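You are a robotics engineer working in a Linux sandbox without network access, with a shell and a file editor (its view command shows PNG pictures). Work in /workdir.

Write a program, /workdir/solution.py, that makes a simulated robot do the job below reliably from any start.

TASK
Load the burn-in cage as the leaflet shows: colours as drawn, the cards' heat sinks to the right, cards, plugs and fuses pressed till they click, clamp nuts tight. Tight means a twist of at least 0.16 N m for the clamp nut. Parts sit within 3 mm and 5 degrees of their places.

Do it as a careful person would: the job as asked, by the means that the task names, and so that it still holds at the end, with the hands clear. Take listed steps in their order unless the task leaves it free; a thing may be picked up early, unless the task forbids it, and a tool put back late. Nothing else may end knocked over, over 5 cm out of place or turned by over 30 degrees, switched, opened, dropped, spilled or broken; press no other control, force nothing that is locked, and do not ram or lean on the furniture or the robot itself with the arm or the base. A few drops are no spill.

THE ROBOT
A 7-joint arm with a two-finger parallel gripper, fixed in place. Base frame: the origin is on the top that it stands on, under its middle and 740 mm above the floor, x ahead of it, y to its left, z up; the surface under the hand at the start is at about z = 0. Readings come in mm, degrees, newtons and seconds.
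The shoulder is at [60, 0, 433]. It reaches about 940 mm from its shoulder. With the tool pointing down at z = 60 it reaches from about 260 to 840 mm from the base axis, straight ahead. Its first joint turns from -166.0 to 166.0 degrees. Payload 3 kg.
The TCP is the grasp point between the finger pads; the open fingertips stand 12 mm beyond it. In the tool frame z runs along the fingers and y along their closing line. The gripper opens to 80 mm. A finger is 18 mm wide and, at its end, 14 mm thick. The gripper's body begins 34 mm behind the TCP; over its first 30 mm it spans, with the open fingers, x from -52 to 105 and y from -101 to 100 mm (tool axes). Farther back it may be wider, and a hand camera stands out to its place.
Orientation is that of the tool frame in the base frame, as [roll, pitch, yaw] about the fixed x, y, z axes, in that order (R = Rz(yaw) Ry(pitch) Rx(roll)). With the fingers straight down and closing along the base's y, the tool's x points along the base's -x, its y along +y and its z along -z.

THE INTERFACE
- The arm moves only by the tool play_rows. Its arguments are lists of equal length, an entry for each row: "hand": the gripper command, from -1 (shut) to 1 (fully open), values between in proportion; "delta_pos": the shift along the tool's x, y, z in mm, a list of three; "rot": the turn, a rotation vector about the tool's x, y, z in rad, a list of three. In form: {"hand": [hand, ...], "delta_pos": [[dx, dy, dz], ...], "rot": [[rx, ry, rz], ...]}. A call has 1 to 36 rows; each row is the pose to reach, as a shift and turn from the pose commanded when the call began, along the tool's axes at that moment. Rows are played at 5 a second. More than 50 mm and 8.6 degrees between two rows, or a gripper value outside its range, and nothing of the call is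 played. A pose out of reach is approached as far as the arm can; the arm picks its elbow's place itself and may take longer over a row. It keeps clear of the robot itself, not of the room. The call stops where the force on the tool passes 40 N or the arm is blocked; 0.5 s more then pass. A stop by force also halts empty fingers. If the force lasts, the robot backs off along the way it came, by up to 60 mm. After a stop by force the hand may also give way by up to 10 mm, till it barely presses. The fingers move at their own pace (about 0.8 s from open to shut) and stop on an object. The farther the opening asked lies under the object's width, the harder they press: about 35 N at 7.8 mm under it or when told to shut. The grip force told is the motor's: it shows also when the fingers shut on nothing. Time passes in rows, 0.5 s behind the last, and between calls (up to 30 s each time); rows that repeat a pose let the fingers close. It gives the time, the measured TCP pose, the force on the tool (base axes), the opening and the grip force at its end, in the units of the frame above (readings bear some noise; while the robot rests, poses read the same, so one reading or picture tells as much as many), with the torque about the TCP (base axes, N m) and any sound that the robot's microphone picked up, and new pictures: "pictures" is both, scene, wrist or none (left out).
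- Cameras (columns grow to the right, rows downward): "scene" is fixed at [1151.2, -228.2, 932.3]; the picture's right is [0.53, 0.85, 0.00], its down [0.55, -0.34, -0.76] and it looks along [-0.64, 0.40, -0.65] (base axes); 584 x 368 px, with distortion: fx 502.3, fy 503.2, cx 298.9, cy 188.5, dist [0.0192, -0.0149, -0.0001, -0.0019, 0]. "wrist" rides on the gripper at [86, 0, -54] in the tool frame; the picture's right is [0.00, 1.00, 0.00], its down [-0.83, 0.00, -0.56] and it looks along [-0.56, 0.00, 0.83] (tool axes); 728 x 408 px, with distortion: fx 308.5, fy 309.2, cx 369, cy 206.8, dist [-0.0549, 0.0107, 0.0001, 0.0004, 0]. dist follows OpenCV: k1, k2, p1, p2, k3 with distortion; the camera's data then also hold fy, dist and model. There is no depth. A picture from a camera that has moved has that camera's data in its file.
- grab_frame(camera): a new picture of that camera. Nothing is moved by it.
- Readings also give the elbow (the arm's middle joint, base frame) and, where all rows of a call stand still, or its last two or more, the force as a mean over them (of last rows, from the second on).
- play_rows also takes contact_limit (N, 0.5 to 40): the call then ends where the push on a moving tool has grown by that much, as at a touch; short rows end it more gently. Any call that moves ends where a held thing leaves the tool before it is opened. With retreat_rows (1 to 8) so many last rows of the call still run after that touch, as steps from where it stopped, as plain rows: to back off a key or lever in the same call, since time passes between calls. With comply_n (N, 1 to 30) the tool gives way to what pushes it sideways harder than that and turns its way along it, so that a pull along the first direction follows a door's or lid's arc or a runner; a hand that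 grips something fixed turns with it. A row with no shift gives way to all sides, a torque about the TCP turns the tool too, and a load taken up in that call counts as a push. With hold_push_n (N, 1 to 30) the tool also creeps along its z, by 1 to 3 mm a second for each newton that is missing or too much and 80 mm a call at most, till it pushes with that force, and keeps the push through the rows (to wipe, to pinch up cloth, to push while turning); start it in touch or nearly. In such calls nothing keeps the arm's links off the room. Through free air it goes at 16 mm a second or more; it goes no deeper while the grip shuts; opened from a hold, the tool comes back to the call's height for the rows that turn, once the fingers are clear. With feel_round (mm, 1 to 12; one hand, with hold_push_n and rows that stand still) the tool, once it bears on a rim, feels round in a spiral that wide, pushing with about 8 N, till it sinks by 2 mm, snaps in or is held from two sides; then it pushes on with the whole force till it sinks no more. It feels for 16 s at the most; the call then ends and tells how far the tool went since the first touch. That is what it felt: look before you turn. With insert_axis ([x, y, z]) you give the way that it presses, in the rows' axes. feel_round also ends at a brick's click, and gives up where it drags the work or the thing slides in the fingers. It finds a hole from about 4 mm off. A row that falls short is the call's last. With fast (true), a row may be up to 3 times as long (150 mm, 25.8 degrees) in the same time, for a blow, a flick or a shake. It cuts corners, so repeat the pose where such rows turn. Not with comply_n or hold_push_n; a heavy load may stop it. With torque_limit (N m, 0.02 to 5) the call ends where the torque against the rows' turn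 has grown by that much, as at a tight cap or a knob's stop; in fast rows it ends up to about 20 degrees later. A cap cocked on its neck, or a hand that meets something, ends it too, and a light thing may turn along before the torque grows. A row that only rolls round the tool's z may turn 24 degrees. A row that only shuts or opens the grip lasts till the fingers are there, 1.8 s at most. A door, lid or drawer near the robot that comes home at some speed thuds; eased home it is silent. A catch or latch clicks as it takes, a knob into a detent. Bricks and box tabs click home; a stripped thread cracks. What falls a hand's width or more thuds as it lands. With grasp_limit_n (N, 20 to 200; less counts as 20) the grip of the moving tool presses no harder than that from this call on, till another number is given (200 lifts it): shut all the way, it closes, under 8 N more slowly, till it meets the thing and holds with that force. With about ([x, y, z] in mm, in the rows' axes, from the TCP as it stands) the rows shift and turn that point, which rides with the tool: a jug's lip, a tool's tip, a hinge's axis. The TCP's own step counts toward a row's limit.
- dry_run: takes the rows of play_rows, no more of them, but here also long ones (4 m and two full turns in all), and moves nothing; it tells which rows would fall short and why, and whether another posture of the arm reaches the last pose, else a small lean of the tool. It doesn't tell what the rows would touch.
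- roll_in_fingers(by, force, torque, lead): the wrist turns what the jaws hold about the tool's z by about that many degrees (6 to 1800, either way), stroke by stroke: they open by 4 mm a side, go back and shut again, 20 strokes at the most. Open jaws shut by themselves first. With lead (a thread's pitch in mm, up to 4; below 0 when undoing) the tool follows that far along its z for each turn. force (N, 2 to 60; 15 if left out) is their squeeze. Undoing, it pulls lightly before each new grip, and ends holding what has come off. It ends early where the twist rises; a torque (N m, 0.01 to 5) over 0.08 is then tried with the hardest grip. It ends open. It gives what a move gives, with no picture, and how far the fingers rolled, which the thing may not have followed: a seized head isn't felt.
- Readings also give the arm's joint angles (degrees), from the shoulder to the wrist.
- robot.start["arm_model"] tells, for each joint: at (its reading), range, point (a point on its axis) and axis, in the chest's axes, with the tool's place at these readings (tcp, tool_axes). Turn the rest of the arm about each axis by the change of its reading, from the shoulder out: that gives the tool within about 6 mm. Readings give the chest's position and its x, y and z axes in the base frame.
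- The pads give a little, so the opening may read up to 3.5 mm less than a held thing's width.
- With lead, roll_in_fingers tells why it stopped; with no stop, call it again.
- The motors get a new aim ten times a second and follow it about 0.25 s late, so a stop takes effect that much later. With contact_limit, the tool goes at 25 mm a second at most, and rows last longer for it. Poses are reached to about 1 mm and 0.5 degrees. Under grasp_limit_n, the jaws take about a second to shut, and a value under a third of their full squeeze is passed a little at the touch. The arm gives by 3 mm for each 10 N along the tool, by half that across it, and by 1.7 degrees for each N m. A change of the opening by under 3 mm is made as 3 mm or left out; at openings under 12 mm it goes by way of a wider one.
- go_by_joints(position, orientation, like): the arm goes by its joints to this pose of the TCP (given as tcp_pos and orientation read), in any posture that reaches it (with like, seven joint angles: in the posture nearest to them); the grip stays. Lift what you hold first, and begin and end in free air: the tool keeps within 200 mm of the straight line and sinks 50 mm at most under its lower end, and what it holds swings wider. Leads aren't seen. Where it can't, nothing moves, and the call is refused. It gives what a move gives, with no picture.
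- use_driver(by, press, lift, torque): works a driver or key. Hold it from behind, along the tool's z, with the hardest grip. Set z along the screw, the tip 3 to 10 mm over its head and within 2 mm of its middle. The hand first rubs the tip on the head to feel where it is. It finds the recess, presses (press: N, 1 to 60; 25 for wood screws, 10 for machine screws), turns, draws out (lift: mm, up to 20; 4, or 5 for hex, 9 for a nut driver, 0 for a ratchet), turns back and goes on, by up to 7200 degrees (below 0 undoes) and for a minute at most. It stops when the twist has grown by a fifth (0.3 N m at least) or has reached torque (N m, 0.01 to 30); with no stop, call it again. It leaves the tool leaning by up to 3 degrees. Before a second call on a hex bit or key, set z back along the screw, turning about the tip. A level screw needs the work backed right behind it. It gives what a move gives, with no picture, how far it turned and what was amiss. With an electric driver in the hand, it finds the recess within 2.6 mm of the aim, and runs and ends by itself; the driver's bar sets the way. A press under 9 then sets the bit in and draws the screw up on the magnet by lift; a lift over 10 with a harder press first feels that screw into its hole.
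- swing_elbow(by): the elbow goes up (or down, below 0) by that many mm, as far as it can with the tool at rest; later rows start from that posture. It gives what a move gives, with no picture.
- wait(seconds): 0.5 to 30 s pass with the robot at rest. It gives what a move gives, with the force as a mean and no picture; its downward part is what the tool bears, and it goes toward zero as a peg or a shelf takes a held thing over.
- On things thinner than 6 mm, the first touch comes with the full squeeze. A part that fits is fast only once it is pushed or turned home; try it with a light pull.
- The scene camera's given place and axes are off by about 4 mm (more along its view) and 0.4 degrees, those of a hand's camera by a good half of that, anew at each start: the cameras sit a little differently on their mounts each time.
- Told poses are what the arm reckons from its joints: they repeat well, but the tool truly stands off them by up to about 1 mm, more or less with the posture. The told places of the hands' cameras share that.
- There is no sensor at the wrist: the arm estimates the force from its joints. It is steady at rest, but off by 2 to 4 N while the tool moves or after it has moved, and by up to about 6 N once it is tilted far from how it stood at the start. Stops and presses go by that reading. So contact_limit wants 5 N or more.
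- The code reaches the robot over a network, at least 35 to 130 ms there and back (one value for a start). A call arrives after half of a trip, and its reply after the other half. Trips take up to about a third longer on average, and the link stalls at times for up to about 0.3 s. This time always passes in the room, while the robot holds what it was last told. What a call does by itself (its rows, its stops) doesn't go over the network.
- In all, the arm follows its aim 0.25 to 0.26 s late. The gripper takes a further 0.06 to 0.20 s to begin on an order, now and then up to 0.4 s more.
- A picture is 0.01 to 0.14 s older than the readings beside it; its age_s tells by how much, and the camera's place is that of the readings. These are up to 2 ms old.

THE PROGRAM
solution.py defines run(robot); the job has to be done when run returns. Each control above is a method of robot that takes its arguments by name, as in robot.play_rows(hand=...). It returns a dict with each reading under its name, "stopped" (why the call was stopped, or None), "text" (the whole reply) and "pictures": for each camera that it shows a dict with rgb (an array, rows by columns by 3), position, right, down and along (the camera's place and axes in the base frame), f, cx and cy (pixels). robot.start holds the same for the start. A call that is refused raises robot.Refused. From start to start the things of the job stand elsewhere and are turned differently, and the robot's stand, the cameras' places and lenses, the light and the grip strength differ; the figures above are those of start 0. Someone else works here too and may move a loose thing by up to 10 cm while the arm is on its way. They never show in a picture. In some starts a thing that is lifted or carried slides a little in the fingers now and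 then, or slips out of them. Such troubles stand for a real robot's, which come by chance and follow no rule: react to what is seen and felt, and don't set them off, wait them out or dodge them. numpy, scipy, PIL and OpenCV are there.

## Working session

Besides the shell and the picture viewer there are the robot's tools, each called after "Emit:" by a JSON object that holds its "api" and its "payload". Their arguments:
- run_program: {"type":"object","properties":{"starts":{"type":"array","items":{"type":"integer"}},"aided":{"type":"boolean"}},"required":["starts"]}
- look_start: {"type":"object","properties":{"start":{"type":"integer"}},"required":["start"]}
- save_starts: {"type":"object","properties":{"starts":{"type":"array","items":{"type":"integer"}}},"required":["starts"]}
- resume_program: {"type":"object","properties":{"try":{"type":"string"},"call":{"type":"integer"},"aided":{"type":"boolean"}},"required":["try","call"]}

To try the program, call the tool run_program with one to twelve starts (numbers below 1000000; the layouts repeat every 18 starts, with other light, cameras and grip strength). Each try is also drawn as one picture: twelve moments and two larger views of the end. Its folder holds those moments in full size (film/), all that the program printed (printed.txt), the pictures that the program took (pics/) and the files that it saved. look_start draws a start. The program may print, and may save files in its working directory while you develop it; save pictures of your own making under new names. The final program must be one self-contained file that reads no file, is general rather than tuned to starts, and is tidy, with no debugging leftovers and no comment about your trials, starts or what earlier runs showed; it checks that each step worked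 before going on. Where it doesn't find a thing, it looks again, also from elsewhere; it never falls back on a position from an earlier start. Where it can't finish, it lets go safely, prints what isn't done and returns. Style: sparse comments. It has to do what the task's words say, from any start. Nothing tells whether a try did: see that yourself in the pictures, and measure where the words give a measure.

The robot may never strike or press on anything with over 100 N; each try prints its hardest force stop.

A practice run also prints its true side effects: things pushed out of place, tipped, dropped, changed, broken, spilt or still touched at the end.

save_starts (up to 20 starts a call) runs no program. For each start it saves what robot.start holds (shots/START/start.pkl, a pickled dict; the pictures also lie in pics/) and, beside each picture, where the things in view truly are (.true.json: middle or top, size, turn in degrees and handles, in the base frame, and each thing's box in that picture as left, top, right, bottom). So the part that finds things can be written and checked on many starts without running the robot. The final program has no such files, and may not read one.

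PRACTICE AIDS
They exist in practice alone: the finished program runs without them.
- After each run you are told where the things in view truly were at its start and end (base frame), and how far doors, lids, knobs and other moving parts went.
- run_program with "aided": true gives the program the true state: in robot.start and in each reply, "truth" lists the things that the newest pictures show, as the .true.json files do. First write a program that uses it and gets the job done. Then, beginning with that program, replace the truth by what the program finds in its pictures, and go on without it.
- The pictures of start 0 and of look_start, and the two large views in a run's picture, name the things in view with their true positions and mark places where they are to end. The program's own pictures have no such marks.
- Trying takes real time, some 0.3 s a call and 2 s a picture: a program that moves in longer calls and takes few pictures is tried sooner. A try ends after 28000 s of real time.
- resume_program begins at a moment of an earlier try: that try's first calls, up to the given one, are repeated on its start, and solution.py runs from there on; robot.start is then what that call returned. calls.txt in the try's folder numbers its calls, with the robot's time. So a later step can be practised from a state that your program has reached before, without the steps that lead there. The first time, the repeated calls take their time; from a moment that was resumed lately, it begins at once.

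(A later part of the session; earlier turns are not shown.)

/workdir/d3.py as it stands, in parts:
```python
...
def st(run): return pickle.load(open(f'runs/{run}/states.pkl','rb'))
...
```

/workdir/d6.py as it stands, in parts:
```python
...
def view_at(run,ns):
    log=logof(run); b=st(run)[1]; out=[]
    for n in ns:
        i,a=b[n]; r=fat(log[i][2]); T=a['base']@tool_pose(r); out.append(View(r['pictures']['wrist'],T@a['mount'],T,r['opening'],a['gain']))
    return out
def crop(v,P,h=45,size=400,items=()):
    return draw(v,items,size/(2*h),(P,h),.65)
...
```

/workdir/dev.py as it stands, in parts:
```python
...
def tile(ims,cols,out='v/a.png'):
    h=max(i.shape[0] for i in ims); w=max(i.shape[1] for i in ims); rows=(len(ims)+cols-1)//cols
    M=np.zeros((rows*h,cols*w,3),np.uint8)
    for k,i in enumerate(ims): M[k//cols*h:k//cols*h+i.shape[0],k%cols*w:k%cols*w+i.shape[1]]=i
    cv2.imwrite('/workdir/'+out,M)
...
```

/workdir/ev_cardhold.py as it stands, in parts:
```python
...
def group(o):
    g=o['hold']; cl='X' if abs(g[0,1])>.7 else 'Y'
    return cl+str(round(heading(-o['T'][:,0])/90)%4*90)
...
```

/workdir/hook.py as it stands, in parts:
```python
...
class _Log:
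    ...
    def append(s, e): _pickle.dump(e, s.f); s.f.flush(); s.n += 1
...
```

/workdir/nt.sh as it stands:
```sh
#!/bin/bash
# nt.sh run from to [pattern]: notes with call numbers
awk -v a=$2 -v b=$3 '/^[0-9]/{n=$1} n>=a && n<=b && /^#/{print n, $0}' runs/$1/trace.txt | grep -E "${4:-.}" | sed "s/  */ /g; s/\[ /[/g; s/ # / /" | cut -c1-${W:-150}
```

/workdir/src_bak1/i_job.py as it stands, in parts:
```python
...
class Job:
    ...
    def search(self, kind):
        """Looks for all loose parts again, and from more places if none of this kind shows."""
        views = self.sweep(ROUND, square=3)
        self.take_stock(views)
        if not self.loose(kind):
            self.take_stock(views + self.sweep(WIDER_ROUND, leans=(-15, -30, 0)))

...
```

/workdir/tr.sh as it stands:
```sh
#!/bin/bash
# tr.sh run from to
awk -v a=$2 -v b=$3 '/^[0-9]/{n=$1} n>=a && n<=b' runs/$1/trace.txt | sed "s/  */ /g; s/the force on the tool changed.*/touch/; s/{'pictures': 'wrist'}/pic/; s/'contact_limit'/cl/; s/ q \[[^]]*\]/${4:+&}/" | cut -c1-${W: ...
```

```bash
cd /workdir && cat > /tmp/p.py <<'E'
import glob,re
for f in sorted(glob.glob('/workdir/runs/02[0-2]_*/trace.txt')+glob.glob('/workdir/runs/01[6-9]_*/trace.txt')):
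    L=open(f).read().split('\n')
    kind=None; out=[]
    last=None
    for l in L:
        if l.startswith('# set in'):
            kind=l.split()[3] if 'fuse' in l else None
            if kind: out.append('| in'+re.sub(r'\s+',' ',l[l.index('['):]).replace('[ ','['))
        if re.match(r'\d+ ',l): last=l
        if kind=='fuse' and l.startswith('# press'):
            if 'way' in l: out.append(re.search(r'yaw\S+ lean\S+',l).group(0))
            else:
                F=re.search(r'F (\[[^\]]*\])',last).group(1)
                out.append(l[8:].replace(' ',':'))
    print(f.split('/')[-2],' '.join(out)[:420])
E
python3 /tmp/p.py
```

```text
016_start109 | in[0.04 -0.2 2.67] yaw-105 lean0/0 10:0.5:1 | in[0.63 0.19 2.94] yaw-105 lean0/0 10:2.4:0 22:-0.4:1
016_start110 | in[-0.06 -0.4 4.19] yaw90 lean-16/0 10:0.7:0 22:-1.6:1 | in[-0.62 0.06 3.76] yaw90 lean-16/0 10:0.3:1
016_start112 | in[-0.03 -0.05 4.28] yaw-120 lean-8/0 10:5.1:0 22:4.5:0 35:-0.4:1 | in[0.09 0.79 4.3 ] yaw-90 lean0/0 10:3.0:0 22:-0.3:1
016_start117 | in[-0.24 -0.01 4.41] | in[-0.4 -0.11 3.99] yaw90 lean-16/0 10:1.7:0 22:-1.2:1 | in[-0.33 -0.19 4.55] | in[-0.24 -0. 4.21] yaw90 lean-16/0 10:1.3:0 22:-1.2:1
016_start119 | in[0.29 0.16 3.14] yaw-105 lean0/0 10:2.9:0 22:0.1:1 | in[0.61 0.44 2.84] yaw-90 lean0/0 10:2.3:0 22:0.1:1
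016_start122 | in[-0.48 -0.35 4.38] yaw90 lean-16/0 10:2.9:0 22:2.2:0 35:-3.0:1 yaw60 lean-8/0 10:-0.2:0 22:-0.6:0 35:-0.8:0 yaw45 lean-8/0 10:0.0:0 22:-0.2:0 35:-0.8:0 yaw60 lean-8/0 10:-0.1:0 22:-0.5:0 35:-0.8:0 | in[-0.65 0.04 3.57] yaw90 lean-16/0 10:-1.7:1
017_start126 
017_start127 
017_start128 
017_start135 
017_start137 
017_start140 
018_start144 
018_start145 
018_start146 
018_start153 
019_start162 
019_start163 
019_start164 
019_start171 
019_start173 
019_start176 
020_start180 
020_start183 | in[0.21 0.67 3.1 ] yaw-90 lean0/0 10:0.0:1 | in[0.24 -0.01 3.34] yaw-105 lean0/0 10:3.0:0 22:-0.3:1
020_start185 | in[-0.72 0.13 5.02] | in[-0.8 -0.18 5.38] yaw90 lean-16/0 10:-1.7:1 | in[-0.4 -0.46 3.44] yaw90 lean-16/0 10:-2.3:1
020_start186 | in[-0.13 -0.04 3.38] yaw-90 lean0/0 10:0.3:1
020_start187 | in[-0.12 0.13 3.14] yaw-120 lean-8/0 10:0.7:0 22:0.6:0 35:-0.5:1
020_start188 | in[-0.43 -0.35 3.9 ] yaw90 lean-16/0 10:1.4:0 22:-1.4:1 | in[-0.29 0.52 4.11] yaw90 lean-16/0 10:-1.5:1
020_start190 | in[-0.16 0.13 3.23] yaw-90 lean0/0 10:2.2:0 22:-0.1:1 | in[0.38 0.49 3.47] yaw-90 lean0/0 10:2.8:0 22:0.0:1
020_start192 | in[0.32 -0.29 6.38] | in[0.3 -0.55 6.44] | in[0.41 0.28 3.38] yaw-90 lean0/0 10:3.0:0 22:-0.1:1
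020_start193 | in[0.29 0.19 3.48] yaw-90 lean0/0 10:2.6:1 yaw-90 lean0/0 10:0.1:0 22:0.1:0 35:0.1:0 yaw-90 lean0/0 10:0.0:0 22:-0.1:0 35:-0.1:0 yaw-90 lean0/0 10:-0.1:0 22:-0.2:0 35:-0.1:0 | in[0.57 0.23 4.89] | in[0.38 0.2 4.62] yaw-90 lean0/0 10:0.2:1
020_start195 | in[-0.02 -0.16 4.22] yaw90 lean-16/0 10:0.8:0 22:-1.9:1
020_start196 | in[-0.36 0.09 4.51] | in[-0.69 0.11 5.25] yaw90 lean-16/0 10:-1.9:1 | in[-0.45 -0.11 3.04] yaw-105 lean0/0 10:2.7:0 22:-0.4:1
020_start197 
021_start198 | in[0.1 -0.33 5.97] | in[-0. -0.13 5.96] | in[0.34 0.52 4.31] yaw-90 lean0/0 10:4.5:0 22:-0.1:1
021_start199 | in[0.27 -0.18 3.2 ] yaw-105 lean0/0 10:-0.2:1 | in[0.35 -0.19 5.3 ] | in[0.5 -0.83 5.31] yaw-105 lean0/0 10:0.1:0 22:0.0:0 35:0.0:0 yaw-105 lean0/0 10:0.1:0 22:0.1:0 35:0.1:0 yaw-105 lean0/0 10:0.0:0 22:0.0:0 35:0.0:0
021_start204 | in[-0.25 0.8 3.15] yaw-90 lean0/0 10:2.6:0 22:0.0:1 | in[0.49 0.93 4.54] | in[0.48 0.74 4.27] yaw-90 lean0/0 10:3.2:0 22:0.0:1
021_start205 | in[0.4 0.25 3.35] yaw-120 lean-8/0 10:5.3:0 22:5.1:0 35:4.4:0 yaw-120 lean-16/0 10:4.1:0 22:3.3:0 35:3.2:0 yaw-120 lean-8/0 10:5.1:0 22:5.0:0 35:4.7:0 yaw-120 lean-8/0 10:4.7:0 22:4.5:0 35:6.0:0 yaw-120 lean-16/0 10:2.9:0 22:3.0:0 35:3.0:0 yaw-120 lean-8/0 10:5.5:0 22:5.3:0 35:5.1:0 yaw-120 lean-8/0 10:4.7:0 22:4.6:0 35:4.2:0 yaw-120 lean-16/0 10:3.1:0 22:3.3:0 35:3.0:0 yaw-120 lean-8/0 10:5.2:0 22:5.0:0 35:4.8:0 y
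021_start207 | in[-0.46 -0.14 4.78] | in[-0.56 -0. 4.85] yaw90 lean-16/0 10:-1.8:1 | in[-0.46 -0.16 3.32] yaw90 lean-16/0 10:-1.8:1
021_start212 | in[-0.31 -0.16 4.3 ] yaw90 lean-16/0 10:1.0:0 22:-2.2:1 | in[-0.25 -0.36 3.51] yaw90 lean-16/0 10:-2.0:1
021_start213 | in[-0.17 0.33 4.24] yaw90 lean-16/0 10:1.6:0 22:-1.7:1 | in[-0.42 -0.11 3.86] yaw90 lean-16/0 10:-1.7:1
021_start214 | in[-0.44 -0.21 4.39] yaw90 lean-16/0 10:3.8:0 22:2.2:0 35:-2.6:1 | in[-0.68 -0.25 3.6 ] yaw-105 lean0/0 10:0.7:1
021_start215 | in[0.29 0.27 3.91] yaw-90 lean0/0 10:2.5:1 22:-0.3:1
022_start218 | in[0.2 -0.37 4.81] | in[0.68 -0.63 5.27] yaw60 lean-8/0 10:2.6:0 22:2.4:0 35:2.2:0 yaw45 lean-8/0 10:0.2:0 22:-1.2:0 35:-3.3:0 | in[-1.49 -2.99 12.36] | in[-2.52 -4.58 9.76] yaw60 lean-8/0 10:2.5:0 22:2.4:0 35:2.3:0 yaw45 lean-8/0 10:-0.1:0 22:0.0:0 35:-1.0:0 yaw60 lean-8/0 10:4.2:0 22:4.1:0 35:3.5:0 yaw118 lean-8/0 10:4.2:0 22:4.1:0 35:4.0:0 yaw118 lean-8/0 10:2.1:0 22:1.9:0 35:1.6:0 yaw118 lean-8/0 10:5.0:0 22:4.
022_start219 | in[-0.21 0.54 5.34] | in[-0.07 0.47 5.36] | in[-0.43 0.08 5.32] | in[-0.27 0.14 5.63] yaw-105 lean0/0 10:4.8:0 22:4.7:0 35:4.4:0 yaw-105 lean0/0 10:4.3:0 22:3.0:0 35:2.8:0 yaw-105 lean0/0 10:4.8:0 22:4.8:0 35:4.6:0 | in[0.54 0.52 4.47] | in[0.37 0.53 4.78] yaw-90 lean0/0 10:0.5:1
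022_start220 | in[-0.13 -0.01 4.95] | in[-0.2 0.19 4.91] | in[0.38 -0.18 5.86] | in[0.42 -0.07 5.92] | in[1.03 -0.11 5.45] | in[-0.17 0.09 5.55]
022_start221 | in[-0.3 -0.43 5.3 ] | in[-0.95 0.05 4.77] | in[0.37 0.37 5.78] | in[-0.72 -0.47 4.71] yaw90 lean-16/0 10:0.1:0 22:-3.3:1 | in[0.93 0.08 5.67] | in[0.04 -0.25 4.56] yaw90 lean-16/0 10:-1.5:1
022_start222 | in[-0.21 -0.04 4.98] | in[-0.26 -0.11 4.83] yaw-90 lean0/0 10:-0.1:1 | in[0.52 0.2 4.8 ] | in[0.31 0.35 5.14] yaw-90 lean0/0 10:2.0:0 22:-0.2:1
022_start224 | in[-0.03 -0.21 5.04] | in[-0.35 -0.28 4.9 ] yaw90 lean-16/0 10:-2.4:1 | in[0.09 -0.36 4.5 ] | in[-0.27 -0.04 3.33] yaw90 lean-16/0 10:-2.3:1
022_start226 | in[-0.51 0.03 5.69] | in[0.19 0.06 5.16] | in[0.29 0.26 4.78] | in[0.31 0.56 5.06] yaw-90 lean0/0 10:4.9:0 22:4.7:0 35:4.4:0 yaw-90 lean0/0 10:4.2:0 22:3.1:0 35:3.4:0 yaw-90 lean0/0 10:5.0:0 22:4.9:0 35:5.0:0 | in[0.92 -0.09 3.6 ] yaw-90 lean0/0 10:4.7:0 22:4.7:0 35:4.4:0 yaw-90 lean0/0 10:4.0:0 22:3.3:0 35:3.4:0 yaw-90 lean0/0 10:4.9:0 22:4.8:0 35:4.6:0 | in[0.34 0.35 4.22] yaw-90 lean0/0 10:4.9:0 22:4.7:0 35:4.6:
022_start227 | in[0.05 -0.02 4.62] | in[0.21 0.16 4.87] | in[-0.17 0.5 5.03] | in[0.08 0.22 5.24] yaw-90 lean0/0 10:4.6:0 22:4.5:0 35:4.4:0 yaw-90 lean0/0 10:3.6:0 22:3.4:0 35:3.3:0 yaw-90 lean0/0 10:5.6:0 22:5.2:0 35:5.0:0 | in[0.77 -0.02 3.07] yaw-105 lean0/0 10:0.3:1
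022_start233 | in[-0.15 0.32 5.22] | in[0.27 0.49 5.28] | in[0.83 0.16 5.19] | in[0.6 -0.05 5.17] | in[0.47 -0.27 5.79] yaw-90 lean0/0 10:2.9:0 22:-0.2:1
```

```bash
cd /workdir && for r in 022_start220 022_start233 020_start192 021_start198 022_start219; do echo == $r; awk '/^# set in fuse/{p=1} /^# move (bar|nut)/{p=0} p' runs/$r/trace.txt | grep -E "set in|felt|feel_round|snap|sits|T cartridge|# press [0-9]" | sed "s/  */ /g; s/ q \[[^]]*\]//; s/stops so far[^;]*;//; s/'insert_axis': \[[^]]*\]//" | cut -c1-230 | head -32; done
```

```text
== 022_start220
# set in fuse [-0.13 -0.01 4.95]
# set in fuse [-0.2 0.19 4.91]
569 play t1123 [-46.2 -78.2 49.9] F [-0. 1. -2.] o 8.6 {'hold_push_n': 8, 'feel_round': 2, } the tool went since the first touch: [-3.1, 0.1, -4.4]; heard: snap; stopped in row 3: it sank and bears again, or is held from two sides
# felt [-3.13 0.29 0.51]
# sits fuse [-0.81 -0.59 0.29] [ 0.16 -0.77 0.15] 0.95
 T cartridge fuse [314.9 -45.6 13. ] -46 0
 T cartridge fuse [314.9 -45.6 13. ] -46 0
 T cartridge fuse [ 44.9 -74.5 101. ] 0 18
 T cartridge fuse [ 47.9 -75.5 58. ] 0 18
# set in fuse [ 0.38 -0.18 5.86]
 T cartridge fuse [ 47.9 -75.5 58. ] 0 18
# set in fuse [ 0.42 -0.07 5.92]
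594 play t1166 [ 47.2 -79.3 56.1] F [-2. 2. -1.] o 8.6 {'hold_push_n': 8, 'feel_round': 2, } the tool went since the first touch: [-1.7, -0.2, -0.2]; stopped in row 3: it sank and bears again, or is held from two sides; the comman
# felt [-1. -0.2 5.64]
 T cartridge fuse [ 48.9 -76.5 58. ] 0 18
# set in fuse [ 1.03 -0.11 5.45]
598 play t1178 [ 47.8 -79.2 55.5] F [ 1. 2. -0.] o 8.6 {'hold_push_n': 8, 'feel_round': 3, } the tool went since the first touch: [-1.4, -0.2, -0.8]; stopped in row 3: it sank and bears again, or is held from two sides; the comman
# felt [-0.5 -0.06 4.86]
 T cartridge fuse [ 47.9 -75.5 58. ] -1 19
# set in fuse [-0.17 0.09 5.55]
602 play t1190 [ 44.8 -79.2 51.6] F [-0. 1. -1.] o 8.6 {'hold_push_n': 8, 'feel_round': 4, } the tool went since the first touch: [-3.6, 0.1, -4.3]; heard: snap; stopped in row 3: it sank and bears again, or is held from two sides
# felt [-3.88 0.05 1.24]
 T cartridge fuse [ 43.9 -76.5 41. ] 0 18
# sits fuse [-0.32 -0.92 -0.08] [ 0.19 -0.57 -0.12] 0.85
== 022_start233
# set in fuse [-0.15 0.32 5.22]
# set in fuse [0.27 0.49 5.28]
438 play t859 [-44.9 -76.7 53.4] F [-0. 1. -1.] o 36.7 {'hold_push_n': 8, 'feel_round': 2, } the tool went since the first touch: [-2.6, -1.0, -3.8]; heard: snap; stopped in row 3: it sank and bears again, or is held from two side
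# felt [-2.19 -0.84 1.48]
# sits fuse [0.14 0.11 0.39] [ 0.03 0.16 -0.13] 0.64
 T cartridge fuse [ 292. -120.6 5. ] -174 0
 T cartridge fuse [ 292. -120.6 5. ] -174 0
 T cartridge fuse [ 239. -139.7 52. ] 150 0
 T cartridge fuse [ 240. -138.7 5. ] 150 0
 T cartridge fuse [ 240. -138.7 5. ] 150 0
 T cartridge fuse [ 45.9 -74.8 102. ] -180 0
 T cartridge fuse [ 48.9 -75.8 59. ] -180 0
# set in fuse [0.83 0.16 5.19]
 T cartridge fuse [ 48.9 -75.8 59. ] -180 0
# set in fuse [ 0.6 -0.05 5.17]
470 play t933 [ 47.9 -75.8 56.9] F [ 0. 3. -2.] o 36.7 {'hold_push_n': 8, 'feel_round': 2, } the tool went since the first touch: [-0.5, -0.9, 0.2]; stopped in row 3: it sank and bears again, or is held from two sides; the command
# felt [-0.15 -0.8 5.57]
 T cartridge fuse [ 47.9 -74.8 59. ] -179 0
# set in fuse [ 0.47 -0.27 5.79]
474 play t947 [ 46. -76.3 54.6] F [-2. 2. -0.] o 37.1 {'hold_push_n': 8, 'feel_round': 3, } the tool went since the first touch: [-2.6, -0.7, -2.0]; stopped in row 3: it sank and bears again, or is held from two sides; the command
# felt [-1.88 -1.07 3.49]
# press 10 2.9 0
480 play t957 [ 45.7 -75. 57.9] F [-2. 0. 3.] o 0.0 {'contact_limit': 22} heard: snap; stopped in row 8: the force on the tool changed by as much as was asked; the commanded pose now lies on the row's line, as far along as the too
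# press 22 -0.2 1
# sits fuse [ 0.28 -0.35 -0.08] [-0.01 0.06 -0.12] 0.84
== 020_start192
# set in fuse [ 0.32 -0.29 6.38]
 T cartridge fuse [-46. -74.8 58. ] 0 19
# set in fuse [ 0.3 -0.55 6.44]
497 play t939 [-44.3 -78. 49.7] F [-0. -1. 4.] o 8.7 {'hold_push_n': 8, 'feel_round': 2, } the tool went since the first touch: [2.3, 0.0, -4.6]; heard: snap; stopped in row 3: it sank and bears again, or is held from two sides; t
# felt [ 2.61 -0.76 1.84]
 T cartridge fuse [-44. -74.8 41. ] 0 19
# sits fuse [ 0.7 -0.19 -0.07] [-0.05 0.93 0.7 ] 0.73
# set in fuse [0.41 0.28 3.38]
# press 10 3.0 0
525 play t989 [ 45.2 -74.5 58. ] F [ 1. -3. 3.] o 0.0 {'contact_limit': 22} heard: snap; stopped in row 8: the force on the tool changed by as much as was asked; the commanded pose now lies on the row's line, as far along as the t
# press 22 -0.1 1
# sits fuse [ 0.21 -0.66 -0.31] [-0.01 -0. 0.06] 0.78
== 021_start198
# set in fuse [ 0.1 -0.33 5.97]
# set in fuse [-0. -0.13 5.96]
441 play t849 [-45.1 -78. 50.1] F [-0. -0. -0.] o 8.9 {'hold_push_n': 8, 'feel_round': 2, } the tool went since the first touch: [2.2, 0.1, -4.4]; heard: snap; stopped in row 3: it sank and bears again, or is held from two sides; 
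# felt [ 2.11 -0.35 1.56]
# sits fuse [0.19 0.01 0.39] [0.18 1.08 0.39] 0.88
 T cartridge fuse [ 361.6 -131. 5. ] 50 36
 T cartridge fuse [ 361.6 -131. 5. ] 50 36
 T cartridge fuse [ 359.6 -140. 52. ] 0 36
 T cartridge fuse [ 359.6 -140. 5. ] 0 36
 T cartridge fuse [ 359.6 -140. 5. ] 0 36
 T cartridge fuse [ 45.9 -76.4 102. ] 1 35
 T cartridge fuse [ 44.9 -76.4 59. ] 1 35
# set in fuse [0.34 0.52 4.31]
# press 10 4.5 0
478 play t910 [ 45.2 -74.6 58. ] F [0. 0. 2.] o 0.0 {'contact_limit': 22} heard: snap; stopped in row 9: the force on the tool changed by as much as was asked; the commanded pose now lies on the row's line, as far along as the too
# press 22 -0.1 1
# sits fuse [ 0.27 -0.65 -0.26] [-0.01 -0.16 0.15] 0.84
== 022_start219
# set in fuse [-0.21 0.54 5.34]
 T cartridge fuse [-43.1 -75.5 59. ] 0 12
# set in fuse [-0.07 0.47 5.36]
446 play t878 [-45.1 -75.8 53.3] F [2. 2. 2.] o 36.9 {'hold_push_n': 8, 'feel_round': 2, } the tool went since the first touch: [-2.6, -0.4, -3.9]; heard: snap; stopped in row 3: it sank and bears again, or is held from two sides;
# felt [-2.51 -0.21 1.26]
# sits fuse [0.18 0.34 0.61] [ 0.02 0.04 -0.06] 0.83
# set in fuse [-0.43 0.08 5.32]
# set in fuse [-0.27 0.14 5.63]
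468 play t927 [ 48.5 -78.3 54.1] F [-1. 3. -0.] o 8.7 {'hold_push_n': 8, 'feel_round': 2, } the tool went since the first touch: [0.1, 0.1, -1.2]; stopped in row 3: it sank and bears again, or is held from two sides; the commanded
# felt [-0.12 0.14 4.03]
# press 10 4.8 0
# press 22 4.7 0
# press 35 4.4 0
# press 10 4.3 0
# press 22 3.0 0
# press 35 2.8 0
# press 10 4.8 0
# press 22 4.8 0
# press 35 4.6 0
# sits fuse [ 1.55 -0.02 0.65] [-0.01 -0.02 1.04] 0.83
# sits fuse [0. 0. 0.] [0. 0. 0.] 0.0
# set in fuse [0.54 0.52 4.47]
# set in fuse [0.37 0.53 4.78]
604 play t1192 [ 45.7 -75.2 53.2] F [5. 2. 9.] o 37.0 {'hold_push_n': 8, 'feel_round': 2, } the tool went since the first touch: [-0.2, 0.0, -2.9]
# felt [0.11 0.35 1.48]
609 play t1200 [ 42.7 -75.3 58.6] F [ 1. -0. -0.] o 0.0 {'contact_limit': 10} heard: snap; stopped in row 10: the force on the tool changed by as much as was asked; the commanded pose now lies on the row's line, as far along as th
# press 10 0.5 1
# sits fuse [0.84 0.06 0.12] [-0.02 -0.03 -0.08] 0.75
```

```bash
cd /workdir && cat > /tmp/p.py <<'E'
import glob,re,numpy as np
rows=[]
for f in sorted(glob.glob('/workdir/runs/0[12]*_*/trace.txt')):
    L=open(f).read().split('\n'); x=None
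    for l in L:
        m=re.match(r'\d+ \w+ t\d+ \[\s*(\S+)\s+(\S+)',l)
        if m: x=float(m.group(1))
        if l.startswith('# sits fuse'):
            v=[float(t) for t in re.findall(r'-?\d+\.?\d*',l)]
            if len(v)>=7 and v[6]>0.7 and abs(v[2])<1: rows.append((np.sign(x),v[0],v[1],v[2]))
rows=np.array(rows)
for s in (-1,1):
    r=rows[rows[:,0]==s]; print(s,len(r),r.mean(0).round(2),r.std(0).round(2),np.sort(r[:,1]))
T=[]
for f in sorted(glob.glob('/workdir/runs/0[12]*_*/trace.txt')):
    for l in open(f):
        if l.startswith('  T cartridge fuse'):
            v=[float(t) for t in re.findall(r'-?\d+\.?\d*',l)]
            if abs(v[2]-41)<1.1 and abs(v[1]+75)<4: T.append(v[:3])
T=np.array(T); print(T[T[:,0]<0].mean(0),T[T[:,0]>0].mean(0),len(T))
E
python3 /tmp/p.py; cat d16.py; cat d6.py | head -60; ls runs/022_start226 | head -30
```

```text
-1 38 [-1.    0.07 -0.1   0.12] [0.   0.7  0.35 0.21] [-1.61 -1.45 -0.91 -0.88 -0.81 -0.68 -0.66 -0.6  -0.53 -0.52 -0.49 -0.45
 -0.31 -0.06  0.12  0.14  0.15  0.16  0.18  0.19  0.19  0.2   0.33  0.35
  0.37  0.46  0.51  0.53  0.55  0.61  0.63  0.7   0.79  0.81  0.94  1.07
  1.23  1.31]
1 33 [ 1.   -0.09 -0.27 -0.01] [0.   0.71 0.28 0.23] [-1.5  -1.25 -1.15 -1.   -0.98 -0.79 -0.77 -0.76 -0.72 -0.7  -0.52 -0.43
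 -0.32 -0.2  -0.11 -0.09 -0.03  0.04  0.17  0.21  0.27  0.28  0.3   0.33
  0.36  0.52  0.52  0.67  0.71  0.73  0.8   0.84  1.55]
[-40.30625 -75.875    41.875  ] [ 45.27142857 -75.3         41.        ] 23
from d6 import *
run=sys.argv[1]; ns=list(map(int,sys.argv[2:]))
b=st(run)[1]; ns=[n for n in ns if n in b] if ns else sorted(b)
log=logof(run); ims=[]
for n in ns:
    r=fat(log[b[n][0]][2])
    for k,p in r['pictures'].items():
        im=(255*(p['rgb'][...,::-1]/255.)**.8).astype(np.uint8); im=cv2.resize(im,(640,359)); cv2.putText(im,str(n),(5,20),0,.7,(255,255,255),2); ims.append(im)
tile(ims,min(len(ims),2 if len(ims)<=4 else 3))
from d3 import *
KINDS={k.label:k for k in [GUIDE,FUSE,BAR,NUT,*CARDS.values(),*PLUGS.values()]}
def state_at(run,n):
    b=st(run)[1]; return b[n][1]
def next_state(run,n):
    b=st(run)[1]; return b[min(k for k in b if k>n)][1]
def view_at(run,ns):
    log=logof(run); b=st(run)[1]; out=[]
    for n in ns:
        i,a=b[n]; r=fat(log[i][2]); T=a['base']@tool_pose(r); out.append(View(r['pictures']['wrist'],T@a['mount'],T,r['opening'],a['gain']))
    return out
def crop(v,P,h=45,size=400,items=()):
    return draw(v,items,size/(2*h),(P,h),.65)
def arm_at(run,n,key=None):
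    """An Arm in the state it had after call n, with the world of the latest picture or checkpoint."""
    log=logof(run); cps,b=st(run); first=min(b); off=first-b[first][0]
    cands=[(k,0,v[1]) for k,v in b.items() if k<=n]+[(k,1,v['arm']) for k,v in cps.items() if k<=n]
    d=dict(max(cands,key=lambda c:c[:2])[2]) if cands else {}
    class R: start=fat(log[0][2])
    arm=Arm(R)
    if d:
        parts=[]
        for v in d.pop('parts'):
            p=Part(KINDS[v['kind']],v['pose']); vars(p).update({**v,'kind':p.kind}); parts.append(p)
        held=d.pop('held'); vars(arm).update(d); arm.parts=parts; arm.held=None if held is None else parts[held]
    arm.reading=fat(log[n-off if b else n][2]); arm.aim=arm.pose
    return arm
calls.txt
film
film.png
log.stream
pics
printed.txt
solution.py
states.pkl
trace.txt
```

```bash
cd /workdir && cat > d28.py <<'E'
from d6 import *
run='022_start226'
b=st(run)[1]
ns=[n for n in sorted(b) if 551<=n<=553 or 578<=n<=580 or 604<=n<=606 or n in (750,)]
print(ns)
vs=view_at(run,ns)
tile([crop(v,np.array([45.3,-75,42.]),45,420) for v in vs],4)
E
python3 d28.py
```

```text
[551, 552, 578, 580, 605, 606, 750]
```

View /workdir/v/a.png

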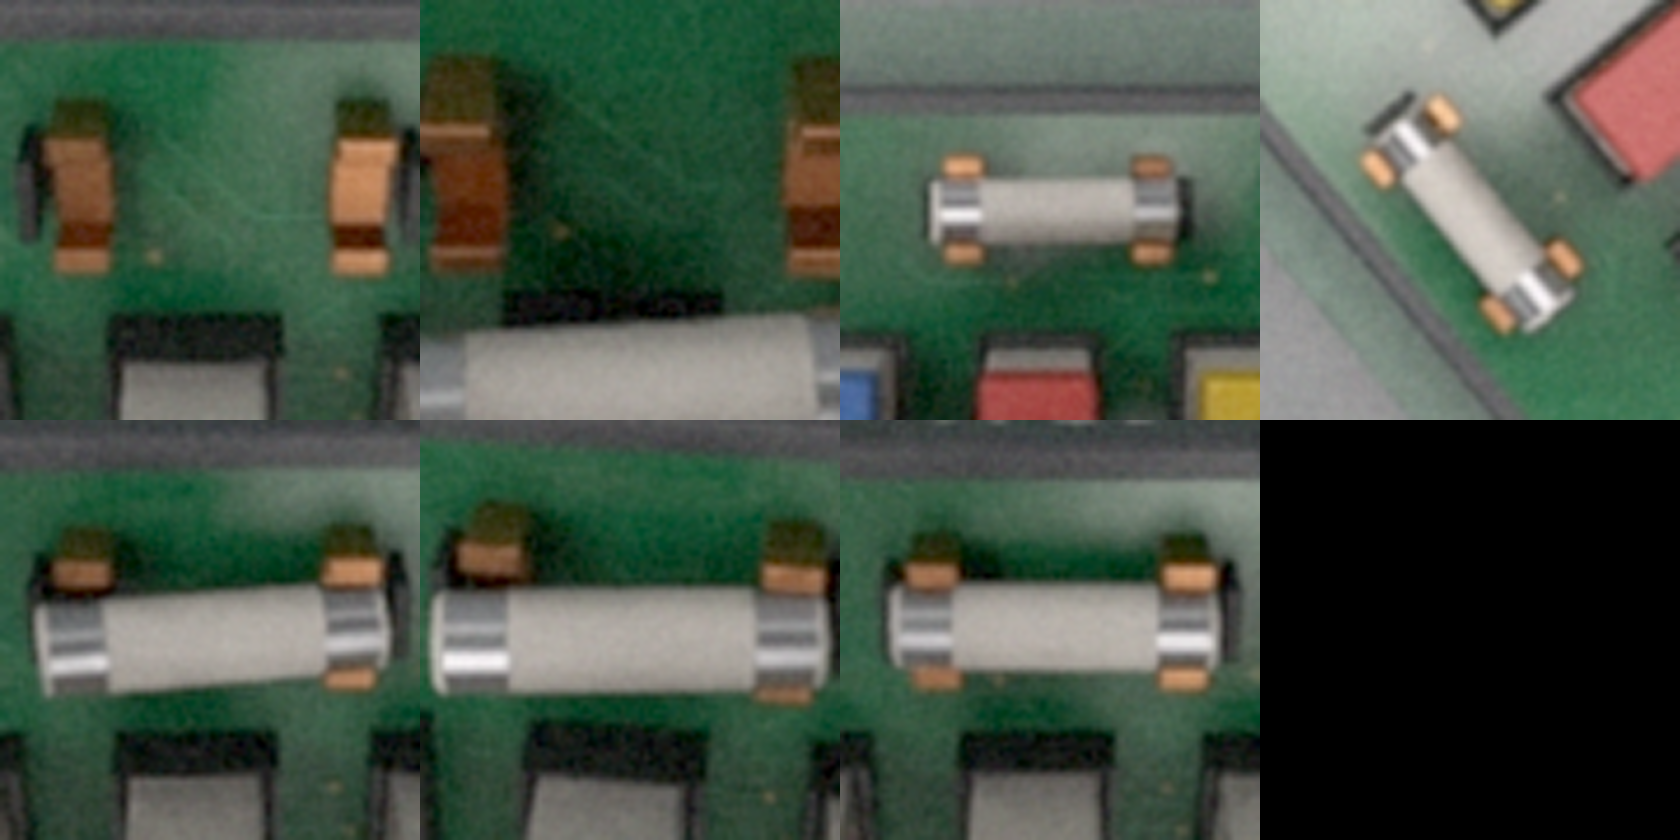

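```bash
cd /workdir && cp solution.py /tmp/sol_dev.py && cat > solution.py <<'E'
import numpy as np
def show(t,r):
    print(t,r['tcp_pos'],r['contact_force'],[l for l in r['text'].split('\n') if l.startswith(('heard','stopped','the tool went'))])
def run(robot):
    show('start',robot.start)
    r=robot.play_rows(hand=[-1]*3,delta_pos=[[0,0,0]]*3,rot=[[0,0,0]]*3,hold_push_n=15); show('hold',r)
    at=0
    for y in (1.5,-1.5,3,-3,0):
        r=robot.play_rows(hand=[-1]*4,delta_pos=[[0,(y-at)*k,0] for k in (.5,1,1,1)],rot=[[0,0,0]]*4,hold_push_n=15); show(y,r); at=y
        if 'heard' in r['text']: break
    r=robot.play_rows(hand=[-1]*3,delta_pos=[[0,0,-15],[0,0,-40],[0,0,-40]],rot=[[0,0,0]]*3,pictures='wrist'); show('up',r)
E
sed -n 550,562p runs/022_start226/calls.txt | cut -c1-150
```

```text
550 1120.2 s go_by_joints
551 1121.1 s play_rows
552 1123.0 s play_rows
553 1124.5 s play_rows
554 1126.5 s play_rows
555 1127.5 s play_rows
556 1129.2 s play_rows
557 1131.0 s play_rows
558 1132.3 s play_rows
559 1134.9 s play_rows
560 1136.9 s play_rows
561 1139.6 s play_rows
562 1141.3 s play_rows
```

Emit:
{"api": "resume_program", "payload": {"try": "022_start226", "call": 561, "aided": true}}

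```text
start 226: the program ran to its end; ended at 1149 s after 7 calls; force stops 2, the hardest at 40 N; side effects: none; picture: runs/023_start226/film.png
truly, at the start (base frame, mm): card guide middle [97.0, 383.0, 33.0], turned 0.0 degrees; card guide middle [97.0, 439.0, 33.0], turned 180.0 degrees; hold-down bar middle [615.0, 357.0, 20.0], turned 0.0 degrees; red driver card middle [110.0, 305.0, 50.0], turned 0.0 degrees; red load plug middle [606.0, 211.0, 16.0], turned -145.0 degrees; blue driver card middle [2.0, 305.0, 50.0], turned 0.0 degrees; blue load plug middle [630.0, 277.0, 23.0], turned 0.0 degrees; yellow driver card middle [146.0, 305.0, 50.0], turned 0.0 degrees; yellow load plug middle [515.0, 203.0, 16.0], turned 169.0 degrees; yellow driver card middle [38.0, 305.0, 50.0], turned 0.0 degrees; yellow load plug middle [586.0, 297.0, 16.0], turned -156.0 degrees; red driver card middle [182.0, 305.0, 50.0], turned 0.0 degrees; red load plug middle [542.0, 321.0, 16.0], turned -41.0 degrees; blue driver card middle [74.0, 305.0, 50.0], turned 0.0 degrees; blue load plug middle [648.0, 193.0, 16.0], turned -117.0 degrees; cartridge fuse middle [732.0, 151.0, 5.0], turned -156.0 degrees
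truly, at the end (base frame, mm): card guide middle [355.0, 366.0, 57.0], turned 180.0 degrees; card guide middle [355.0, 282.0, 57.0], turned 0.0 degrees; hold-down bar middle [615.0, 357.0, 20.0], turned 0.0 degrees; red driver card middle [404.0, 324.0, 74.0], turned 0.0 degrees; red load plug middle [275.0, 247.0, 50.0], turned 180.0 degrees; blue driver card middle [309.0, 324.0, 74.0], turned 0.0 degrees; blue load plug middle [307.0, 247.0, 50.0], turned 0.0 degrees; yellow driver card middle [372.0, 325.0, 74.0], turned 0.0 degrees; yellow load plug middle [339.0, 247.0, 50.0], turned -180.0 degrees; yellow driver card middle [340.0, 325.0, 74.0], turned 0.0 degrees; yellow load plug middle [371.0, 247.0, 50.0], turned 0.0 degrees; red driver card middle [277.0, 325.0, 74.0], turned 0.0 degrees; red load plug middle [403.0, 247.0, 50.0], turned 0.0 degrees; blue driver card middle [437.0, 325.0, 74.0], turned 0.0 degrees; blue load plug middle [435.0, 247.0, 50.0], turned 0.0 degrees; cartridge fuse middle [401.0, 212.0, 44.0], turned 0.0 degrees
start [401.1, 212.0, 62.3] [-0.6, -0.8, 4.6] ["stopped in row 10: the force on the tool changed by as much as was asked; the commanded pose now lies on the row's line, as far along as the tool got"]
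hold [401.0, 212.1, 62.0] [-4.6, -2.6, 14.6] []
1.5 [401.0, 212.1, 62.0] [0.7, -2.9, 13.5] []
-1.5 [401.1, 212.1, 62.0] [-7.2, -1.6, 16.1] []
3 [401.0, 212.2, 61.9] [2.3, -4.3, 15.6] []
-3 [401.2, 212.3, 62.1] [-9.3, -1.7, 14.6] []
0 [401.2, 212.3, 62.0] [-4.6, -2.1, 15.3] []
up [400.0, 212.2, 96.9] [0.1, 0.2, -1.3] []
```

```bash
cd /workdir; ls -la --time-style=full-iso runs/023_start226 solution.py | head -12; W=200 ./tr.sh 022_start218 430 560 | grep -vE "^[0-9]+ go_b|^ T [^c]" | sed "s/stops so far[^;]*;\?//" | grep -E "^#|cl:|T cart|snap" | head -90
```

```text
-rw-r--r-- 1 agent agent  655 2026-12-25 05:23:34.355237686 +0000 solution.py

runs/023_start226:
total 1420
drwxr-xr-x   4 agent agent    4096 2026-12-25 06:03:27.971130191 +0000 .
drwxr-xr-x 109 agent agent    4096 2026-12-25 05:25:35.639232239 +0000 ..
-rw-r--r--   1 agent agent   13013 1970-01-01 00:00:00.000000000 +0000 calls.txt
drwxr-xr-x   2 agent agent    4096 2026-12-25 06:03:27.951130192 +0000 film
-rw-r--r--   1 agent agent 1411185 1970-01-01 00:00:00.000000000 +0000 film.png
drwxr-xr-x   2 agent agent    4096 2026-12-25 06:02:21.309592458 +0000 pics
-rw-r--r--   1 agent agent     520 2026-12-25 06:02:21.339133183 +0000 printed.txt
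-rw-r--r--   1 agent agent     655 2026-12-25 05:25:35.646947532 +0000 solution.py
# hold blue plug [ 0. -0.03] -0.0 0.9
# board [ 0.11 -0.18 0.18] 0.05 0.68
432 play t922 [ 78.9 -42.8 71.2] F [1. 1. 0.] o 15.1 {cl: 7} stopped in row 8: touch
# set in blue plug [-0.93 -0.35 0.88]
433 play t924 [ 79.9 -42.6 69.8] F [ 2. 1. -0.] o 15.1 {cl: 25} heard: snap; stopped in row 8: touch
# pushed -0.5133282762458293 1
# sits blue plug [-0.01 -0.07 0.15] [ 0.04 0.25 -0.03] 1.0
# CHECKPOINT 436 step 14
# move fuse 2 [411, -86, 16] yaw178 lean0/0 w38+10 c0.0 [-45, -78, 54] yaw90 lean-18/0 w38+10 c2.4
 T cartridge fuse [410.7 -85.4 5. ] -93 162
# sight fuse [410.39 -85.26 5.14] [0.64 1.01] 0.75
 T cartridge fuse [410.7 -85.4 5. ] -93 162
# sight fuse [410.73 -85.29 5.15] [ 0.34 12.22] 0.75
441 play t939 [412.4 -85. 15.3] F [ 2. -0. -2.] o 47.0 {cl: 7} 
 T cartridge fuse [-44.3 -75. 102. ] 178 170
# hold fuse [-0.29 -0.05] 0.0 0.79
# board [ 0.02 -0.08 0.28] 0.03 0.88
 T cartridge fuse [-41.3 -75. 60. ] 178 170
# hold fuse [0.19 0.08] 0.0 0.77
# board [ 0.24 -0.05 0.62] -0.04 0.94
450 play t954 [-42.6 -78.1 56.4] F [ 3. -0. 1.] o 37.1 {cl: 7} stopped in row 6: touch
# set in fuse [ 0.2 -0.37 4.81]
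 T cartridge fuse [-41.3 -75. 60. ] 178 170
# hold fuse [-0.11 -0.25] -0.0 0.74
# board [-0.03 0. 0.26] 0.07 0.94
453 play t958 [-42.3 -78.1 56.3] F [ 3. 1. -1.] o 37.1 {cl: 7} stopped in row 6: touch
# set in fuse [ 0.68 -0.63 5.27]
# felt [7.48 2.33 4.56]
# press way [-45, -75, 59] yaw60 lean-8/0 w0+0 c5.7
460 play t977 [-44.9 -76.2 61.7] F [ 2. -0. 2.] o 0.0 {cl: 10} stopped in row 13: touch
# press 10 2.6 0
461 play t980 [-45.2 -76.1 61.5] F [1. 0. 3.] o 0.0 {cl: 22} stopped in row 8: touch
# press 22 2.4 0
462 play t982 [-45.7 -76.3 61.3] F [2. 1. 6.] o 0.0 {cl: 35} stopped in row 12: touch
# press 35 2.2 0
# press way [-51, -75, 59] yaw45 lean-8/0 w0+0 c3.8
467 play t992 [-51.9 -76.1 59.3] F [ 2. -1. 2.] o 0.0 {cl: 10} stopped in row 15: touch
# press 10 0.2 0
468 play t995 [-53.1 -78.9 57.9] F [ 1. -1. 2.] o 0.0 {cl: 22} stopped in row 11: touch
# press 22 -1.2 0
469 play t998 [-54.9 -82.4 55.8] F [ 5. -0. 22.] o 0.0 {cl: 35} 
# press 35 -3.3 0
# TROUBLE the fuse did not click home
 T cartridge fuse [-37.3 -74. 42. ] 173 107
# board [-0.17 0.05 0.3 ] -0.02 0.91
# sits fuse [ 1.04 1.43 -0.18] [0. 0.04 0.17] 0.56
# stock 19 ff[411,-29,5]0.58 ff[-42,-75,38]0.49 bb[260,70,20]0.93 nn[210,167,15]0.89 nn[280,111,15]0.87
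# CHECKPOINT 497 step 14
# move fuse 10 [411, -29, 15] yaw178 lean-0/-0 w10+10 c1.0 [-45, -78, 53] yaw-180 lean-0/18 w10+7 c8.7
# sight fuse [410.74 -29.15 5.14] [0.16 0.18] 0.86
# sight fuse [410.72 -29.1 5.14] [0.06 0.09] 0.79
502 play t1071 [410.6 -29.4 14.8] F [ 0. -1. -0.] o 20.3 {cl: 7} 
 T cartridge fuse [-37.3 -74. 42. ] 173 107
# hold fuse [ 0.01 -0.21] 0.0 0.86
# board [-0.44 -0.12 0.38] 0.03 0.96
 T cartridge fuse [-37.3 -74. 42. ] 173 107
# hold fuse [-0.07 -0.06] 0.0 0.88
# board [-0.38 0. 0.52] 0.06 0.91
513 play t1088 [-47.4 -81.2 62.7] F [ 3. -2. 1.] o 8.7 {cl: 7} stopped in row 4: touch
# set in fuse [-1.49 -2.99 12.36]
 T cartridge fuse [-38.3 -75. 42. ] 173 90
# hold fuse [ 0. -0.47] -3.9 0.8
# board [-0.27 -0.05 0.54] -0.04 0.96
516 play t1093 [-47.8 -82.6 59.7] F [ 1. -0. -3.] o 8.7 {cl: 7} stopped in row 5: touch
# set in fuse [-2.52 -4.58 9.76]
 T cartridge fuse [-37.3 -76. 42. ] -165 56
# hold fuse [ 0.12 -0.23] -3.4 0.89
# board [-0.26 0.07 0.53] -0.04 0.98
# TROUBLE the fuse has slid too far in the fingers
# hold fuse [-0.25 0.22] -0.1 0.84
524 play t1109 [239.9 -35.1 21.9] F [ 1. -2. 0.] o 8.7 {cl: 5} stopped in row 8: touch
# set down [ 0.38 0.41 -0.12]
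 T cartridge fuse [-37.3 -76. 42. ] -165 56
# board [-0.01 -0.15 0.28] 0.02 0.91
# sits fuse [ 0.98 -0.58 -0.06] [-0.01 -0. 0.27] 0.62
# stock 19 ff[-45,-75,41]1.00 ff[241,-34,13]0.70 bb[260,70,20]0.92 nn[210,167,15]0.89 nn[280,111,15]0.88
# CHECKPOINT 555 step 14
# press way [-45, -75, 59] yaw60 lean-8/0 w0+0 c6.1
559 play t1173 [-46. -75.8 61.6] F [ 1. -0. 1.] o 0.0 {cl: 10} stopped in row 10: touch
# press 10 2.5 0
560 play t1176 [-45.8 -76.1 61.5] F [1. 0. 4.] o 0.0 {cl: 22} stopped in row 9: touch
# press 22 2.4 0
```

```bash
cd /workdir && tail -qn1 runs/022_*/printed.txt runs/021_*/printed.txt; free -m; cat x_jam.py; cat x_arm.py | head -30; W=170 ./nt.sh 022_start227 0 9999 "fuse|press|TROUBLE|felt" | sed -n 8,45p
```

```text
calls 880 cpu 426 MB 437
calls 671 cpu 273 MB 438
calls 671 cpu 253 MB 414
calls 607 cpu 237 MB 420
calls 586 cpu 183 MB 406
calls 634 cpu 278 MB 415
calls 814 cpu 264 MB 442
calls 693 cpu 203 MB 435
calls 542 cpu 190 MB 423
calls 537 cpu 167 MB 409
calls 615 cpu 251 MB 416
calls 960 cpu 338 MB 408
calls 989 cpu 405 MB 441
calls 504 cpu 159 MB 407
calls 556 cpu 180 MB 408
calls 504 cpu 162 MB 407
calls 488 cpu 134 MB 408
calls 761 cpu 597 MB 435
               total        used        free      shared  buff/cache   available
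Mem:            3984         312        3719          13         153        3672
Swap:              0           0           0

_true_seat, _press, _jam = Job.true_seat, Job.press, [True]
def _ts(self, views):
    seat = _true_seat(self, views)
    return shift(x=2.6) @ seat if _jam[0] and self.kind is FUSE and self.arm.held else seat
def _pr(self, part, seat):
    if part.kind is FUSE: _jam[0] = False
    return _press(self, part, seat)
Job.true_seat, Job.press = _ts, _pr
import pickle
LOG=[]
def brief(r):
    t=r['text'].split('\n'); keep=[l for l in t if not l.startswith(('chest','elbow','joints allow','tcp_pos','orientation'))]
    return '; '.join(keep)
class Arm:
    def __init__(s,robot,kit):
        s.robot,s.reading,s.kit=robot,robot.start,kit
        s.limits=np.array(robot.start['arm_model']['range']) if 'arm_model' in robot.start else np.array([[-164.0, 164.0], [-99.0, 99.0], [-164.0, 164.0], [6.0, 174.0], [-164.0, 164.0], [-33.0, 179.0], [-209.0, 119.0]])
        s.aim=s.pose; s.width=80. if s.reading['grip_force']<2 else 0.; s.trim=np.eye(4)
    @property
    def pose(s): return inverse(s.kit)@tool_pose(s.reading)
    def note(s,r,tag=''):
        s.reading=r
        if r['stopped']: s.aim=s.pose; s.trim=np.eye(4)
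        P=s.pose
        print(tag,P[:3,3].round(2),'err',(P[:3,3]-(s.aim@inverse(s.trim))[:3,3]).round(2),rotation_of(P@inverse(s.aim@inverse(s.trim))).round(2),brief(r))
        return r
    def play(s,poses,tag='',**kw):
        rows=[inverse(s.aim)@p for p in poses]
        r=s.robot.play_rows(hand=[float(s.width/40-1)]*len(rows),delta_pos=[p[:3,3].tolist() for p in rows],rot=[np.radians(rotation_of(p)).tolist() for p in rows],**kw)
        s.aim=poses[-1]
        return s.note(r,tag)
    def line(s,T,step=30,hold=1,tag='line',**kw):
        T=T@s.trim; d,a=gap(s.aim,T); n=int(max(1,np.ceil(d/step),np.ceil(a/7)))
        return s.play([blend(s.aim,T,(k+1)/n) for k in range(n)]+[T]*hold,tag,**kw)
    def settle(s,T,n=2):
        for k in range(n):
            s.trim=s.trim@inverse(s.pose)@T
            s.line(T,tag='settle')
481 hold fuse [-0.03 -0.05] -0.0 0.86
483 set in fuse [0.21 0.16 4.87]
484 felt [-1.4 0.5 0.88]
487 sits fuse [0.2 0.46 0.61] [0.17 -0.71 -0.18] 0.96
487 move fuse 8 [349, 15, 23] yaw-23 lean-23/-0 w38+7 c6.1 [45, -75, 55] yaw-90 lean-0/0 w38+10 c2.0
495 sight fuse [352.62 13.05 13.15] [0.51 0.08] 0.86
496 sight fuse [352.82 13.45 13.15] [0.45 0.38] 0.82
503 hold fuse [-0.21 -0.25] -0.0 0.89
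504 hold fuse [0.05 -0.02] 0.0 0.96
506 set in fuse [-0.17 0.5 5.03]
507 hold fuse [-0.02 -0.07] 0.0 0.94
509 set in fuse [0.08 0.22 5.24]
510 felt [1.85 -0.13 2.84]
512 press way [45, -75, 58] yaw-90 lean0/0 w0+0 c0.2
515 press 10 4.6 0
516 press 22 4.5 0
517 press 35 4.4 0
518 press way [39, -75, 58] yaw-90 lean0/0 w0+0 c0.1
521 press 10 3.6 0
522 press 22 3.4 0
523 press 35 3.3 0
524 press way [51, -75, 58] yaw-90 lean0/0 w0+0 c0.0
527 press 10 5.6 0
528 press 22 5.2 0
529 press 35 5.0 0
530 TROUBLE the fuse did not click home
536 sits fuse [0.29 -0.18 3.31] [0.02 0.06 0.5 ] 0.66
559 move fuse 6 [45, -76, 55] yaw-90 lean0/0 w38+10 c3.6 [45, -75, 55] yaw-90 lean-0/0 w38+10 c2.0
562 sight fuse [47.56 -75.9 44.4 ] [2.89 5.48] 0.81
562 move fuse 19 [47, -80, 53] yaw3 lean-5/-23 w10+10 c10.9 [45, -78, 53] yaw-180 lean-0/18 w10+5 c7.8
565 sight fuse [47.91 -75.8 43.8 ] [0.71 2.31] 0.89
566 sight fuse [47.93 -75.8 43.97] [0.18 0.26] 0.9
570 TROUBLE the fuse was not gripped well
580 sits fuse [0.28 -1.67 3.34] [0. 0.12 0.23] 0.38
603 move fuse 31 [57, -85, 53] yaw-7 lean-12/-22 w10+10 c10.8 [224, -80, 22] yaw-0 lean-0/0 w10+10 c1.8
609 sight fuse [48.15 -79.16 44.68] [3.69 1.4 ] 0.91
609 move fuse 18 [46, -82, 53] yaw-9 lean-11/-18 w10+5 c10.0 [45, -78, 53] yaw-180 lean-0/18 w10+5 c7.8
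611 sight fuse [48.09 -79.19 44.65] [0.07 0.16] 0.88
```

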